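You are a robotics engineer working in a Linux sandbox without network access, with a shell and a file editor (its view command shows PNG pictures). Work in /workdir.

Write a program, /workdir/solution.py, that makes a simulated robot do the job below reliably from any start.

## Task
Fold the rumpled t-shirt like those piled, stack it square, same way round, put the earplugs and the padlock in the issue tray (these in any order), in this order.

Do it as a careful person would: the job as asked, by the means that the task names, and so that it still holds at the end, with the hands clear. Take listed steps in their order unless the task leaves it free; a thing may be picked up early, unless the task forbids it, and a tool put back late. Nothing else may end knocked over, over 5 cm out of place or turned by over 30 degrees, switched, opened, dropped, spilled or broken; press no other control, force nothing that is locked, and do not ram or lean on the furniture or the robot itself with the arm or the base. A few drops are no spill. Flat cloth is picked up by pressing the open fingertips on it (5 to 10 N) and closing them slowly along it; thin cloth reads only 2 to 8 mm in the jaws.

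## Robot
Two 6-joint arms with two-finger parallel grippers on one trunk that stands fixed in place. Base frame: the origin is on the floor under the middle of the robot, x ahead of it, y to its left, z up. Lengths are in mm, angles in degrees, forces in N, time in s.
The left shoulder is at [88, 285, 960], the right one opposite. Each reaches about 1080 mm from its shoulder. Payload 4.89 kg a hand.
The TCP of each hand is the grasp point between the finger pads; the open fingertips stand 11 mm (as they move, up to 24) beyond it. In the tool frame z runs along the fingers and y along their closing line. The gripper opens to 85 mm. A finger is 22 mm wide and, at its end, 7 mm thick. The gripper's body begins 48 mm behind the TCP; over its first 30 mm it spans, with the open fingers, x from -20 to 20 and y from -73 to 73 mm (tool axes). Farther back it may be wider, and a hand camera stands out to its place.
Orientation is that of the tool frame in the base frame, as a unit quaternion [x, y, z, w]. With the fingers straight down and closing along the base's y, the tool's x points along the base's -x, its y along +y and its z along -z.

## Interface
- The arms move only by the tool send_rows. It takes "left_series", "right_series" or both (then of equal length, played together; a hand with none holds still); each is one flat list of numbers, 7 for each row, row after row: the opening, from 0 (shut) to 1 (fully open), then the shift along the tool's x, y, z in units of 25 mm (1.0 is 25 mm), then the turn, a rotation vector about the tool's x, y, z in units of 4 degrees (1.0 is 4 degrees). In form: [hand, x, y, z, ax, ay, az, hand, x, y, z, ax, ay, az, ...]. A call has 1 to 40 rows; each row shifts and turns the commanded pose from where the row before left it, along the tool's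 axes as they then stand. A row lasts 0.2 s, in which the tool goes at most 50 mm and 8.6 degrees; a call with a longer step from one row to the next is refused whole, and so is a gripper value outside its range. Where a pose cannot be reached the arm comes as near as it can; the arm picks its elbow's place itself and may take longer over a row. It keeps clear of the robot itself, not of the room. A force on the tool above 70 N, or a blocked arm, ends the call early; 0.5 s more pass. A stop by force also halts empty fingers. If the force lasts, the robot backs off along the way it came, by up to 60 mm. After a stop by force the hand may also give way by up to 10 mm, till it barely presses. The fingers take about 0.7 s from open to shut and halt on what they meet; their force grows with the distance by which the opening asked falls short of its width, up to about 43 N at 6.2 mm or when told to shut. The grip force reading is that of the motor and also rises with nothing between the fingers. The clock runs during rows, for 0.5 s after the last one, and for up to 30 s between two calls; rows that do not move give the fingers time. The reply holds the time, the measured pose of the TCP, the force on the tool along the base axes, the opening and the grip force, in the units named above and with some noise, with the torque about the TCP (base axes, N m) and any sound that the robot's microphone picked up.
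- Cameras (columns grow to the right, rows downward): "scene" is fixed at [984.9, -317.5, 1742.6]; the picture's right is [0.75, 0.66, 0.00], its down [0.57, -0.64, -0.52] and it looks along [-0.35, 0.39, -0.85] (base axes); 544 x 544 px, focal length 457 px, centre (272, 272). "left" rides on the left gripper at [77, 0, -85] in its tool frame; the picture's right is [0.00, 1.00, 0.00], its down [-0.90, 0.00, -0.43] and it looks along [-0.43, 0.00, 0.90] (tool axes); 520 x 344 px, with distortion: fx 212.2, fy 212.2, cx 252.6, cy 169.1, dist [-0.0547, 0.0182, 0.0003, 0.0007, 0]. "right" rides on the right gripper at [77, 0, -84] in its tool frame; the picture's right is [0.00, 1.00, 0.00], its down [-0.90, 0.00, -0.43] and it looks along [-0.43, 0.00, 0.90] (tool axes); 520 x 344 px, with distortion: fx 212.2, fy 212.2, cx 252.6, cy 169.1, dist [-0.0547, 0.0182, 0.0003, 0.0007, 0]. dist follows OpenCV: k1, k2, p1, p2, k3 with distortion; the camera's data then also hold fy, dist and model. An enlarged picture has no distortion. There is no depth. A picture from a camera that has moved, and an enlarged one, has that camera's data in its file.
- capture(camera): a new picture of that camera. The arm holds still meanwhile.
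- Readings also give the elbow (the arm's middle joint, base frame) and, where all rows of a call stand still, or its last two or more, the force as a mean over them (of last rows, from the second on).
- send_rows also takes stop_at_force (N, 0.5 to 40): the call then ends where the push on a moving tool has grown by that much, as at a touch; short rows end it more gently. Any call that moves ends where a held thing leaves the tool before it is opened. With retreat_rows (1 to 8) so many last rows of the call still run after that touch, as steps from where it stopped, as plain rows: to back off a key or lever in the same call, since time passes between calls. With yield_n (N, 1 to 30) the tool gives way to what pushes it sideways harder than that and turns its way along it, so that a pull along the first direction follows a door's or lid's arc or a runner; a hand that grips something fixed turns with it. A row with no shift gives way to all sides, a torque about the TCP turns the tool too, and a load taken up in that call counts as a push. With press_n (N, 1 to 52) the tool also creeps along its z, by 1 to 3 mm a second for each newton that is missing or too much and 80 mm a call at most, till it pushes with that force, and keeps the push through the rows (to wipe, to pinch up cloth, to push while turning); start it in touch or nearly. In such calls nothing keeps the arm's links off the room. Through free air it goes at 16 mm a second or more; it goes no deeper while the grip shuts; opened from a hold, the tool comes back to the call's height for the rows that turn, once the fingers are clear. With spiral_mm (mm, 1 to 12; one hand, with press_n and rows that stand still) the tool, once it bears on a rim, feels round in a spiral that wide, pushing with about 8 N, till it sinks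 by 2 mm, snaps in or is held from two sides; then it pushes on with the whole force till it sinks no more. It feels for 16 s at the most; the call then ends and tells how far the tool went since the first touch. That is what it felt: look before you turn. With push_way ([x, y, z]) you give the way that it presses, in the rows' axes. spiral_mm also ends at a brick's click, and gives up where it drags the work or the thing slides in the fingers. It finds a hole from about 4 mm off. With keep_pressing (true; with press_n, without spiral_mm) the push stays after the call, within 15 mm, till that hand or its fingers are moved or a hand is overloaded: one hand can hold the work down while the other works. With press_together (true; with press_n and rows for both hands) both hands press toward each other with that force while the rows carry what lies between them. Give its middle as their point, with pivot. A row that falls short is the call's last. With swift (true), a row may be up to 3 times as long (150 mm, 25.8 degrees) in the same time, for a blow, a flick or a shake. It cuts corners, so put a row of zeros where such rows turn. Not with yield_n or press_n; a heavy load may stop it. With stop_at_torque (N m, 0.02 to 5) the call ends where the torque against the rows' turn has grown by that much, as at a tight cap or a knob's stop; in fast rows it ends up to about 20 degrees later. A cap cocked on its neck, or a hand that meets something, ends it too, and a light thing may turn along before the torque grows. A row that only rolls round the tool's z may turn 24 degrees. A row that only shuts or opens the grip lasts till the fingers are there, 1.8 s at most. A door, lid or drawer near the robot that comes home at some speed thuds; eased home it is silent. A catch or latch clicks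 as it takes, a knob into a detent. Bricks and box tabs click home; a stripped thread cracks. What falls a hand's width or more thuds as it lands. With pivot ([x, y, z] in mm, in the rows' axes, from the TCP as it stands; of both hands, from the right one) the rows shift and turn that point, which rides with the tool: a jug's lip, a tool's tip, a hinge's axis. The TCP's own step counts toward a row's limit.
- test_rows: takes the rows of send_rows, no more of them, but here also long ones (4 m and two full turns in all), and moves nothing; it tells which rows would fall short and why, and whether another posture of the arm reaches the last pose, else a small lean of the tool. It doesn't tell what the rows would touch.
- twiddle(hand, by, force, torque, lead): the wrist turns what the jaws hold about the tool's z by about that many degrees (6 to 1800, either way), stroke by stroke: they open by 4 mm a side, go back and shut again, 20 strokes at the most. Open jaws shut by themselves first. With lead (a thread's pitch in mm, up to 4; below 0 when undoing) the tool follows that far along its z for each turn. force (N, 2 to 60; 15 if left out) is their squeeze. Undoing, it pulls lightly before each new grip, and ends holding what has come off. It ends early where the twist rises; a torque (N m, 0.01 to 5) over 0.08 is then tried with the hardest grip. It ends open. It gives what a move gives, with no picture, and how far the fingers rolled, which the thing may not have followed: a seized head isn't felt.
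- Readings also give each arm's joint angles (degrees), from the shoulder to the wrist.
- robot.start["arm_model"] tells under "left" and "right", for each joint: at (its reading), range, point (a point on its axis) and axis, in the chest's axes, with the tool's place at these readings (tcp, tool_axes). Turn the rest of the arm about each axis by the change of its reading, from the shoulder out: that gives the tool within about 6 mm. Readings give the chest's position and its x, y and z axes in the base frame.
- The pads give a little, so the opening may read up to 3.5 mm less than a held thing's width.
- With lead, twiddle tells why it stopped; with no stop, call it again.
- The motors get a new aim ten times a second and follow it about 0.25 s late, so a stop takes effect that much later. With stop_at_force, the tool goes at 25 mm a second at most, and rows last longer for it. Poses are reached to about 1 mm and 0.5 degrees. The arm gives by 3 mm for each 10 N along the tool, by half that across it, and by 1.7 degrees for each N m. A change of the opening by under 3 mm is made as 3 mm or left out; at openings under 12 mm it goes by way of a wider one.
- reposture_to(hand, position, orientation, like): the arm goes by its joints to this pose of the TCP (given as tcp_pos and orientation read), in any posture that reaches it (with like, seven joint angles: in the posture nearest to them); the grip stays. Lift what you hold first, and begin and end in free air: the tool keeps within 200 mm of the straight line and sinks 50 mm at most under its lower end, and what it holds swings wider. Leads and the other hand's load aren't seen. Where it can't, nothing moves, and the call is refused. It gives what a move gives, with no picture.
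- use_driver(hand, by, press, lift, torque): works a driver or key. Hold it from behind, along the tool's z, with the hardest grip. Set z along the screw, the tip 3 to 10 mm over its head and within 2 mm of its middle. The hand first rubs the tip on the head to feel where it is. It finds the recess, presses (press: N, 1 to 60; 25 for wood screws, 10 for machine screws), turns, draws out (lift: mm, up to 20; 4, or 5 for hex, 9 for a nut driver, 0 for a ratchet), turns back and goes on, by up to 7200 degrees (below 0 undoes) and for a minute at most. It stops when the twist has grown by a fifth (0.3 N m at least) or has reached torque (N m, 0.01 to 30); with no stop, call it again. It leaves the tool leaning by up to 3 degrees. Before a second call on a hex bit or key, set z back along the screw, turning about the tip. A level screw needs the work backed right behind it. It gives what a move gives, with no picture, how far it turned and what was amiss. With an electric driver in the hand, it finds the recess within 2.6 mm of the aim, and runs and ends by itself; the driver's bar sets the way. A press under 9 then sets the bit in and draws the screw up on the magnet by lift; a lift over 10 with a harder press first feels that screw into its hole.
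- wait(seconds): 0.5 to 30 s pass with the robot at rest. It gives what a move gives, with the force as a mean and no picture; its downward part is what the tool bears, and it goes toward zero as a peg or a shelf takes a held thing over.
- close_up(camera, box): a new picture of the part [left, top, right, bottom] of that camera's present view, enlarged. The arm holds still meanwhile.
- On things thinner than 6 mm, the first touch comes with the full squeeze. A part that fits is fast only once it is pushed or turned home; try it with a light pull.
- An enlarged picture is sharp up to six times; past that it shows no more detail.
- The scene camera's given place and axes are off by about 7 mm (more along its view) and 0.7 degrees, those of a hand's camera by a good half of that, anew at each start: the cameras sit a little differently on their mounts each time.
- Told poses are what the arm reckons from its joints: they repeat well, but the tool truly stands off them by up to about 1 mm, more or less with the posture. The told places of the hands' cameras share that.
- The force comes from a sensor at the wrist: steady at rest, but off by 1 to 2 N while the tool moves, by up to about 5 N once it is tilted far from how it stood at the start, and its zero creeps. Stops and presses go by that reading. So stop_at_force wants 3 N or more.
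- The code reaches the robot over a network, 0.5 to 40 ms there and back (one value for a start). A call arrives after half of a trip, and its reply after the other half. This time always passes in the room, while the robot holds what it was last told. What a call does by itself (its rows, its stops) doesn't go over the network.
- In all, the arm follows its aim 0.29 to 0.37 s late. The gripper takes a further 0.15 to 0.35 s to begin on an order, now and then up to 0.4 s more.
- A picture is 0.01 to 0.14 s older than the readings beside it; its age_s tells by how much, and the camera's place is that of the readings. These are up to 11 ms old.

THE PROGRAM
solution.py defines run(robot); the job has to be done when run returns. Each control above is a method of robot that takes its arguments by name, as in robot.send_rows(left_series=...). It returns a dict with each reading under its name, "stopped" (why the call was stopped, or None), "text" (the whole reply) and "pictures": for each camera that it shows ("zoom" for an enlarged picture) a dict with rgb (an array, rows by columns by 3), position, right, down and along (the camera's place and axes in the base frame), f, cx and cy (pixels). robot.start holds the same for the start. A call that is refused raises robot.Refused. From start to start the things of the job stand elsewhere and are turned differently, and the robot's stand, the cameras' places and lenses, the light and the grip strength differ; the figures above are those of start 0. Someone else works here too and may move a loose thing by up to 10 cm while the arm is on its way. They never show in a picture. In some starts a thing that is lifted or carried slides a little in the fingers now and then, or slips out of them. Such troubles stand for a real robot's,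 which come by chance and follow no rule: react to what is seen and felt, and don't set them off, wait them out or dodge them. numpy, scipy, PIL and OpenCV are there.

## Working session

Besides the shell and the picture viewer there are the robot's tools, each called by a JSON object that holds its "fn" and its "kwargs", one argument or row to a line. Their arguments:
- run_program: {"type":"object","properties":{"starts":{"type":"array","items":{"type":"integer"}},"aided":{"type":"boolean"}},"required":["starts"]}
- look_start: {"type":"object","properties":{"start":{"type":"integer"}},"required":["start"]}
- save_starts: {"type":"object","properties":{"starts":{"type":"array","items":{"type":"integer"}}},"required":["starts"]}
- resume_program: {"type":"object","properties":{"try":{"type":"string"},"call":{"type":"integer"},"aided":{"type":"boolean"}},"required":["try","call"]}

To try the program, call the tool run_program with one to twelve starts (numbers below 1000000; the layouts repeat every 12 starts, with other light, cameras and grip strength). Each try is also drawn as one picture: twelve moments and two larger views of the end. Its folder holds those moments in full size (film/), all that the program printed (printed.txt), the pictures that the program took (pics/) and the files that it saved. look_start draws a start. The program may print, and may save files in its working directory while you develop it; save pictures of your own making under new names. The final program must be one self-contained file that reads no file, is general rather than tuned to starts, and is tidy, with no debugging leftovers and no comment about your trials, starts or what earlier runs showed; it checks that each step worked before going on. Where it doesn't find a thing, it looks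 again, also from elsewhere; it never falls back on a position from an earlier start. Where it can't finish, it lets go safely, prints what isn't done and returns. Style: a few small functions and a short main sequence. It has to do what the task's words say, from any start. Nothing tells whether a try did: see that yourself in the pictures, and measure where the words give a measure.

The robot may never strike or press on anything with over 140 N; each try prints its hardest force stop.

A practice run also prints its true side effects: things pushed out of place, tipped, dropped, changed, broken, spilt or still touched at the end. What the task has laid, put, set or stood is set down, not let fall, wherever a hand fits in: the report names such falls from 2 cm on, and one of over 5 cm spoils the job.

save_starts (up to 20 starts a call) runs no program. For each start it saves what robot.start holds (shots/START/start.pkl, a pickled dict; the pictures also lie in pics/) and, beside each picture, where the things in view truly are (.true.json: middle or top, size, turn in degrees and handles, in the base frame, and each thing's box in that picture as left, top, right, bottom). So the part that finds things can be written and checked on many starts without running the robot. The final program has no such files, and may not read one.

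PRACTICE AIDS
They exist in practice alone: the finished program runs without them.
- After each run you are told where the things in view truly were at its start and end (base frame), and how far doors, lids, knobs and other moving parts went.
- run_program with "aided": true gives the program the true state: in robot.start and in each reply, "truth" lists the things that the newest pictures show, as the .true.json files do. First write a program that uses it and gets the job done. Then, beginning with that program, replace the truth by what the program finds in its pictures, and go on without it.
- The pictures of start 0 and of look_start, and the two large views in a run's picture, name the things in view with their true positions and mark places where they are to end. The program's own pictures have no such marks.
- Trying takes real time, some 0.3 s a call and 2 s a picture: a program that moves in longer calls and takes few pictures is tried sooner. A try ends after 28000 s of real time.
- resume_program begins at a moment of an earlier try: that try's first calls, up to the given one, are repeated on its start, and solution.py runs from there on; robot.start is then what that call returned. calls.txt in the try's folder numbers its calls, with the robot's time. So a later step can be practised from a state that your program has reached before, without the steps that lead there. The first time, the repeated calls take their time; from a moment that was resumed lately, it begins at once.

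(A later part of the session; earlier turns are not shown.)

```bash
cd /workdir && python3 - <<'E'
import cv2,numpy as np,glob
def g(d,n): return cv2.imread(f'runs/{d}/pics/{n}')
rows=[]
for d in ('028_start141','028_start132'):
    fs=sorted(glob.glob(f'runs/{d}/pics/*scene.png'))[:4]
    rows.append(np.hstack([cv2.resize(cv2.imread(f)[60:460,100:500],None,fx=1.2,fy=1.2,interpolation=cv2.INTER_CUBIC) for f in fs]))
cv2.imwrite('pics/t.png',np.vstack(rows))
E
grep -h -A1 "length (\|hang own\|laid own" runs/02[5-8]*/log.txt | grep "length\|laid own\|hang own" | cut -c1-150 | head -150
```

```text
    hang own [[879, -359, 1311], [875, -341, 854], [811, 153, 802], [757, 188, 1237]] neck [736, 163, 1138] open 0.09 top 1349.0
    laid own [[565, -175, 622], [937, -164, 749], [992, 388, 746], [539, 322, 487]] neck [650, 354, 742] open 0.64 top 788.0
#98 t=154.8 w=782 length (542 [ 753. -163.] [722. 378.])
    laid own [[566, -414, 622], [938, -403, 745], [989, 158, 748], [569, 71, 479]] neck [640, 234, 742] open 0.71 top 753.0
#106 t=172.1 w=893 length (658 [ 748. -407.] [708. 250.])
    hang own [[828, -147, 1309], [822, -155, 853], [695, 324, 779], [714, 386, 1246]] neck [647, 339, 1137] open 0.1 top 1348.0
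    laid own [[569, -155, 635], [941, -133, 742], [899, 373, 741], [549, 326, 468]] neck [614, 355, 742] open 0.6 top 782.0
#95 t=135.3 w=714 length (540 [ 757. -142.] [693. 394.])
    laid own [[569, -278, 634], [941, -256, 742], [925, 295, 741], [543, 216, 470]] neck [599, 292, 742] open 0.66 top 773.0
#103 t=149.0 w=799 length (616 [ 752. -270.] [693. 343.])
    laid own [[569, -294, 636], [943, -258, 742], [916, 286, 741], [552, 201, 459]] neck [600, 282, 742] open 0.66 top 765.0
#115 t=171.6 w=958 length (635 [ 754. -279.] [673. 351.])
    hang own [[907, -232, 1313], [875, -242, 857], [855, 268, 778], [839, 319, 1246]] neck [790, 253, 1136] open 0.1 top 1348.0
    laid own [[615, -142, 619], [972, -159, 751], [1030, 367, 741], [590, 349, 492]] neck [703, 343, 742] open 0.61 top 785.0
#94 t=131.7 w=574 length (565 [ 784. -171.] [782. 394.])
    laid own [[618, -345, 617], [970, -363, 753], [1039, 191, 755], [595, 162, 498]] neck [691, 246, 742] open 0.68 top 767.0
#102 t=147.1 w=655 length (659 [ 780. -372.] [778. 287.])
    hang own [[897, -203, 1313], [878, -193, 857], [795, 282, 800], [778, 340, 1236]] neck [753, 321, 1133] open 0.09 top 1348.0
    laid own [[607, -151, 611], [971, -145, 743], [1025, 402, 742], [583, 331, 472]] neck [702, 367, 741] open 0.63 top 784.0
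#98 t=156.8 w=769 length (583 [ 770. -149.] [767. 434.])
    laid own [[608, -325, 610], [970, -318, 743], [1019, 242, 745], [596, 120, 466]] neck [664, 308, 742] open 0.68 top 759.0
#106 t=171.6 w=849 length (654 [ 775. -327.] [723. 325.])
    hang own [[809, -267, 1317], [795, -267, 858], [729, 248, 787], [713, 284, 1245]] neck [670, 203, 1141] open 0.1 top 1350.0
    laid own [[564, -126, 613], [921, -147, 752], [987, 403, 744], [539, 353, 486]] neck [648, 351, 742] open 0.62 top 789.0
#110 t=174.2 w=906 length (546 [ 739. -145.] [711. 400.])
    laid own [[566, -360, 611], [920, -379, 753], [983, 180, 749], [569, 123, 484]] neck [632, 260, 742] open 0.68 top 766.0
#118 t=190.4 w=992 length (670 [ 736. -382.] [701. 287.])
    hang own [[886, -256, 1307], [871, -256, 846], [957, 263, 782], [930, 275, 1210]] neck [870, 217, 1123] open 0.09 top 1330.0
    laid own [[658, -167, 618], [1023, -167, 742], [1087, 366, 741], [642, 346, 494]] neck [760, 327, 742] open 0.63 top 782.0
#95 t=143.8 w=749 length (553 [ 832. -168.] [842. 385.])
    laid own [[661, -362, 615], [1022, -368, 742], [1084, 181, 741], [651, 150, 494]] neck [748, 234, 742] open 0.69 top 765.0
#103 t=159.0 w=839 length (653 [ 834. -371.] [813. 282.])
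    hang own [[944, -136, 1310], [925, -152, 858], [862, 365, 773], [841, 404, 1244]] neck [785, 355, 1128] open 0.11 top 1348.0
    laid own [[668, -140, 622], [1016, -157, 743], [1049, 370, 741], [646, 342, 499]] neck [757, 359, 742] open 0.63 top 788.0
#100 t=145.4 w=716 length (570 [ 838. -163.] [828. 407.])
    laid own [[669, -248, 619], [1014, -270, 750], [1068, 283, 742], [660, 247, 496]] neck [750, 341, 742] open 0.67 top 772.0
#108 t=159.2 w=807 length (641 [ 832. -277.] [830. 364.])
    laid own [[669, -259, 613], [1013, -270, 752], [1063, 276, 741], [666, 244, 487]] neck [744, 357, 742] open 0.67 top 764.0
#120 t=181.1 w=942 length (667 [ 834. -280.] [810. 386.])
    hang own [[908, -341, 1310], [920, -332, 867], [792, 164, 797], [740, 182, 1243]] neck [727, 122, 1138] open 0.1 top 1349.0
    laid own [[567, -184, 635], [931, -174, 755], [991, 377, 747], [566, 348, 739]] neck [659, 316, 742] open 0.65 top 784.0
#98 t=153.8 w=793 length (570 [ 747. -183.] [721. 387.])
    laid own [[567, -373, 630], [927, -379, 754], [984, 182, 749], [564, 179, 737]] neck [638, 211, 742] open 0.7 top 769.0
#106 t=169.9 w=873 length (658 [ 744. -388.] [714. 269.])
    hang own [[943, -211, 1315], [920, -221, 856], [821, 285, 772], [813, 343, 1271]] neck [813, 353, 1132] open 0.1 top 1354.0
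    laid own [[601, -125, 600], [959, -158, 743], [968, 364, 741], [555, 313, 500]] neck [666, 437, 742] open 0.65 top 774.0
#97 t=149.7 w=831 length (605 [ 780. -152.] [755. 452.])
    laid own [[603, -255, 599], [960, -290, 743], [964, 253, 741], [594, 202, 495]] neck [705, 326, 742] open 0.66 top 770.0
#105 t=163.4 w=914 length (611 [ 770. -288.] [777. 323.])
    laid own [[602, -317, 601], [963, -333, 743], [960, 216, 741], [600, 160, 483]] neck [704, 277, 742] open 0.64 top 770.0
#117 t=185.7 w=1044 length (619 [ 774. -340.] [756. 279.])
    hang own [[908, -348, 1310], [907, -353, 848], [906, 164, 776], [857, 200, 1253]] neck [853, 197, 1121] open 0.09 top 1346.0
    laid own [[670, -170, 658], [1056, -175, 742], [1026, 333, 741], [632, 297, 501]] neck [769, 339, 742] open 0.65 top 783.0
#97 t=159.7 w=838 length (555 [ 875. -182.] [824. 370.])
    laid own [[670, -388, 658], [1055, -395, 742], [1023, 136, 741], [653, 90, 503]] neck [738, 220, 745] open 0.71 top 770.0
#105 t=176.2 w=935 length (667 [ 870. -408.] [821. 257.])
    hang own [[806, -347, 1321], [796, -355, 860], [895, 154, 787], [845, 201, 1249]] neck [810, 143, 1128] open 0.09 top 1342.0
    laid own [[615, -152, 613], [962, -200, 742], [1057, 344, 743], [587, 324, 507]] neck [717, 340, 742] open 0.64 top 784.0
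#98 t=155.3 w=739 length (567 [ 767. -193.] [785. 374.])
    laid own [[616, -359, 612], [962, -404, 742], [1052, 151, 743], [610, 130, 504]] neck [714, 233, 759] open 0.69 top 768.0
#106 t=170.5 w=826 length (661 [ 764. -401.] [773. 260.])
    hang own [[795, -244, 1322], [779, -254, 860], [837, 253, 791], [793, 294, 1241]] neck [786, 305, 1121] open 0.09 top 1349.0
    laid own [[574, -140, 612], [920, -168, 742], [996, 385, 742], [548, 342, 489]] neck [681, 374, 742] open 0.64 top 785.0
#102 t=151.7 w=560 length (557 [ 729. -169.] [728. 388.])
    laid own [[576, -352, 612], [920, -383, 742], [991, 176, 745], [567, 122, 493]] neck [646, 255, 744] open 0.69 top 764.0
#110 t=167.1 w=667 length (656 [ 728. -383.] [706. 273.])
    hang own [[937, -210, 1311], [937, -207, 856], [873, 313, 777], [834, 350, 1256]] neck [795, 296, 1129] open 0.09 top 1351.0
    laid own [[605, -164, 641], [992, -145, 742], [1019, 374, 741], [592, 339, 493]] neck [711, 390, 742] open 0.65 top 788.0
#94 t=135.0 w=467 length (566 [ 801. -151.] [777. 415.])
    laid own [[605, -331, 637], [992, -316, 742], [1043, 245, 744], [603, 178, 495]] neck [686, 292, 747] open 0.71 top 761.0
#102 t=149.8 w=543 length (660 [ 797. -325.] [762. 334.])
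    hang own [[905, -343, 1314], [911, -363, 858], [852, 139, 771], [862, 207, 1256]] neck [802, 152, 1137] open 0.09 top 1350.0
    laid own [[662, -178, 595], [1007, -201, 742], [984, 298, 741], [642, 310, 489]] neck [734, 279, 742] open 0.59 top 785.0
#98 t=136.4 w=434 length (541 [ 810. -187.] [828. 354.])
    laid own [[665, -398, 595], [1007, -411, 743], [991, 140, 741], [649, 120, 490]] neck [727, 164, 742] open 0.64 top 771.0
#106 t=152.0 w=514 length (627 [ 806. -403.] [812. 224.])
    laid own [[667, -423, 596], [1010, -420, 742], [980, 124, 741], [656, 97, 477]] neck [719, 154, 742] open 0.63 top 769.0
#118 t=174.8 w=640 length (633 [ 810. -419.] [790. 214.])
    hang own [[802, -348, 1317], [778, -360, 862], [848, 142, 785], [847, 200, 1248]] neck [800, 181, 1139] open 0.09 top 1344.0
    laid own [[619, -188, 605], [963, -189, 742], [1026, 351, 743], [582, 316, 479]] neck [690, 335, 742] open 0.61 top 782.0
#96 t=139.2 w=499 length (557 [ 765. -194.] [754. 363.])
    laid own [[623, -405, 601], [961, -398, 742], [1014, 163, 749], [592, 108, 473]] neck [655, 179, 742] open 0.65 top 771.0
#104 t=154.5 w=560 length (637 [ 761. -410.] [735. 226.])
    laid own [[623, -422, 601], [961, -401, 742], [1003, 158, 745], [604, 79, 449]] neck [643, 202, 742] open 0.66 top 755.0
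#116 t=177.0 w=673 length (667 [ 762. -420.] [715. 245.])
    hang own [[798, -247, 1309], [794, -251, 849], [773, 250, 774], [770, 311, 1255]] neck [728, 295, 1131] open 0.1 top 1347.0
    laid own [[576, -154, 620], [925, -145, 744], [949, 377, 741], [540, 334, 465]] neck [622, 368, 742] open 0.6 top 783.0
#96 t=136.9 w=484 length (554 [ 738. -155.] [690. 397.])
    laid own [[579, -358, 614], [922, -354, 742], [959, 206, 749], [547, 137, 469]] neck [600, 234, 742] open 0.66 top 763.0
#104 t=151.9 w=547 length (643 [ 736. -363.] [685. 278.])
    laid own [[576, -380, 614], [922, -359, 742], [944, 201, 747], [555, 103, 445]] neck [587, 233, 742] open 0.65 top 760.0
#116 t=173.2 w=658 length (643 [ 737. -373.] [666. 266.])
    hang own [[900, -349, 1312], [942, -345, 856], [763, 132, 764], [725, 188, 1267]] neck [694, 166, 1122] open 0.1 top 1344.0
    laid own [[563, -176, 626], [936, -173, 748], [954, 334, 741], [534, 317, 492]] neck [649, 343, 742] open 0.62 top 782.0
#101 t=141.8 w=466 length (540 [ 756. -165.] [734. 375.])
    laid own [[565, -425, 626], [937, -417, 746], [986, 145, 745], [548, 82, 493]] neck [624, 198, 742] open 0.7 top 764.0
#109 t=157.7 w=543 length (636 [ 753. -417.] [724. 219.])
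    laid own [[567, -442, 628], [940, -418, 745], [971, 144, 744], [556, 65, 478]] neck [627, 181, 742] open 0.69 top 759.0
#121 t=180.1 w=647 length (643 [ 755. -425.] [703. 216.])
    hang own [[825, -153, 1319], [802, -153, 860], [701, 309, 787], [700, 399, 1246]] neck [658, 351, 1141] open 0.1 top 1345.0
    laid own [[565, -137, 625], [919, -141, 755], [947, 371, 741], [540, 342, 473]] neck [632, 369, 742] open 0.59 top 780.0
#98 t=153.7 w=660 length (549 [ 727. -149.] [713. 400.])
    laid own [[565, -265, 621], [916, -270, 754], [957, 288, 752], [544, 226, 476]] neck [608, 312, 742] open 0.65 top 776.0
#106 t=167.4 w=721 length (622 [ 724. -279.] [701. 343.])
    laid own [[566, -283, 622], [917, -275, 754], [955, 280, 750], [558, 199, 458]] neck [606, 316, 742] open 0.66 top 759.0
#118 t=189.9 w=844 length (646 [ 724. -290.] [686. 355.])
    hang own [[901, -237, 1312], [909, -231, 847], [877, 265, 790], [852, 308, 1243]] neck [919, 310, 1131] open 0.09 top 1352.0
    laid own [[625, -148, 629], [987, -155, 742], [1053, 378, 742], [633, 381, 742]] neck [702, 462, 754] open 0.72 top 773.0
#94 t=136.2 w=418 length (639 [ 799. -156.] [791. 483.])
    laid own [[624, -199, 629], [985, -219, 742], [1048, 339, 747], [636, 330, 744]] neck [704, 413, 753] open 0.71 top 772.0
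#102 t=149.3 w=478 length (651 [ 796. -214.] [782. 437.])
    hang own [[909, -191, 1318], [909, -206, 859], [748, 260, 774], [737, 333, 1261]] neck [733, 333, 1128] open 0.09 top 1353.0
    laid own [[615, -150, 645], [1003, -132, 742], [930, 344, 741], [583, 300, 486]] neck [656, 431, 742] open 0.65 top 773.0
#102 t=160.7 w=632 length (601 [ 816. -144.] [747. 453.])
    laid own [[617, -291, 644], [1002, -272, 742], [923, 243, 741], [586, 175, 486]] neck [668, 307, 742] open 0.66 top 772.0
#110 t=174.8 w=710 length (599 [ 812. -284.] [756. 312.])
    laid own [[613, -341, 643], [998, -307, 742], [902, 200, 741], [595, 133, 472]] neck [671, 265, 742] open 0.64 top 771.0
#122 t=198.2 w=840 length (613 [ 810. -322.] [740. 287.])
    hang own [[814, -263, 1314], [834, -267, 853], [741, 241, 774], [711, 282, 1255]] neck [674, 280, 1123] open 0.09 top 1345.0
    laid own [[570, -138, 615], [912, -154, 755], [972, 371, 741], [531, 335, 478]] neck [652, 384, 742] open 0.61 top 781.0
#95 t=132.3 w=498 length (543 [ 730. -143.] [733. 400.])
    laid own [[567, -365, 612], [912, -375, 750], [981, 185, 747], [561, 140, 483]] neck [637, 265, 742] open 0.69 top 766.0
#103 t=147.6 w=571 length (639 [ 732. -364.] [707. 274.])
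    laid own [[571, -393, 614], [914, -386, 749], [975, 172, 745], [570, 114, 469]] neck [635, 246, 742] open 0.67 top 758.0
#115 t=168.9 w=678 length (644 [ 733. -382.] [693. 261.])
    hang own [[888, -259, 1315], [880, -248, 855], [953, 247, 799], [931, 287, 1227]] neck [874, 217, 1138] open 0.09 top 1337.0
    laid own [[669, -156, 609], [1023, -155, 743], [1075, 367, 742], [635, 347, 490]] neck [756, 322, 741] open 0.61 top 786.0
#95 t=136.6 w=489 length (544 [ 840. -154.] [800. 388.])
    laid own [[671, -369, 609], [1023, -365, 742], [1067, 191, 748], [659, 132, 482]] neck [749, 255, 745] open 0.67 top 770.0
#103 t=152.0 w=563 length (633 [ 837. -373.] [792. 259.])
    laid own [[669, -385, 610], [1025, -370, 743], [1058, 183, 746], [666, 125, 471]] neck [753, 246, 742] open 0.67 top 771.0
#115 t=174.5 w=678 length (633 [ 837. -383.] [788. 249.])
    hang own [[946, -130, 1316], [914, -151, 860], [809, 342, 777], [835, 417, 1260]] neck [795, 402, 1130] open 0.1 top 1353.0
    laid own [[653, -118, 578], [982, -162, 742], [976, 344, 741], [620, 348, 479]] neck [725, 402, 742] open 0.58 top 790.0
#98 t=156.3 w=685 length (561 [ 777. -145.] [824. 414.])
    laid own [[657, -240, 576], [983, -270, 742], [978, 273, 741], [654, 240, 458]] neck [708, 362, 742] open 0.62 top 772.0
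#106 t=169.8 w=750 length (645 [ 779. -262.] [792. 382.])
    hang own [[910, -339, 1313], [919, -345, 859], [765, 150, 775], [732, 191, 1247]] neck [686, 153, 1125] open 0.09 top 1349.0
    laid own [[566, -188, 620], [929, -195, 744], [1002, 357, 742], [536, 313, 495]] neck [664, 367, 742] open 0.66 top 781.0
#103 t=153.6 w=562 length (557 [ 739. -189.] [730. 368.])
    laid own [[569, -410, 617], [929, -423, 744], [999, 138, 743], [569, 81, 492]] neck [658, 233, 742] open 0.72 top 763.0
#111 t=168.8 w=626 length (653 [ 736. -419.] [719. 234.])
    hang own [[946, -212, 1305], [948, -191, 853], [848, 279, 791], [837, 346, 1255]] neck [816, 322, 1145] open 0.1 top 1351.0
    laid own [[607, -160, 661], [1021, -113, 742], [1016, 374, 741], [591, 338, 493]] neck [696, 384, 742] open 0.65 top 782.0
#96 t=149.7 w=715 length (563 [ 834. -132.] [753. 425.])
    laid own [[611, -335, 658], [1020, -295, 742], [1030, 268, 747], [600, 181, 500]] neck [680, 285, 750] open 0.72 top 769.0
#104 t=164.4 w=792 length (649 [ 829. -316.] [756. 328.])
    hang own [[903, -351, 1311], [917, -350, 853], [919, 164, 777], [879, 200, 1236]] neck [901, 225, 1110] open 0.09 top 1342.0
    laid own [[661, -192, 666], [1066, -171, 747], [1043, 331, 741], [670, 353, 742]] neck [802, 358, 742] open 0.68 top 782.0
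#97 t=151.8 w=626 length (556 [ 879. -178.] [834. 376.])
```

View /workdir/pics/t.png

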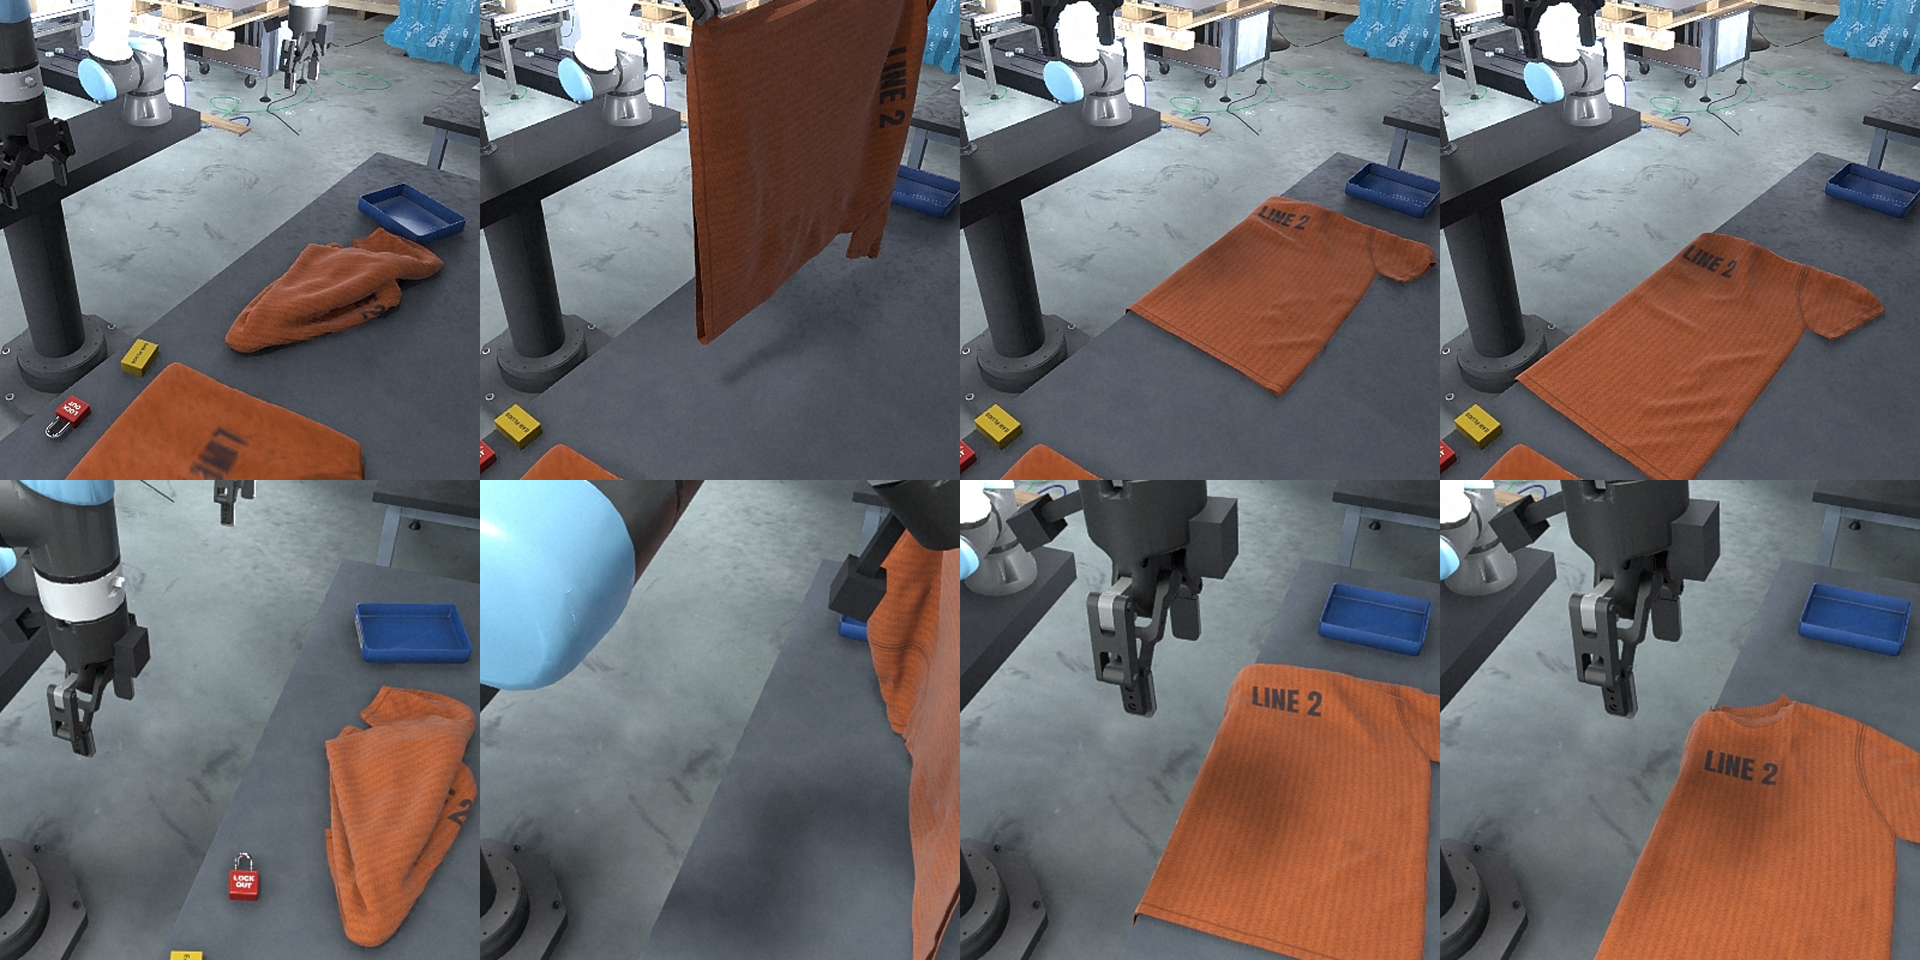

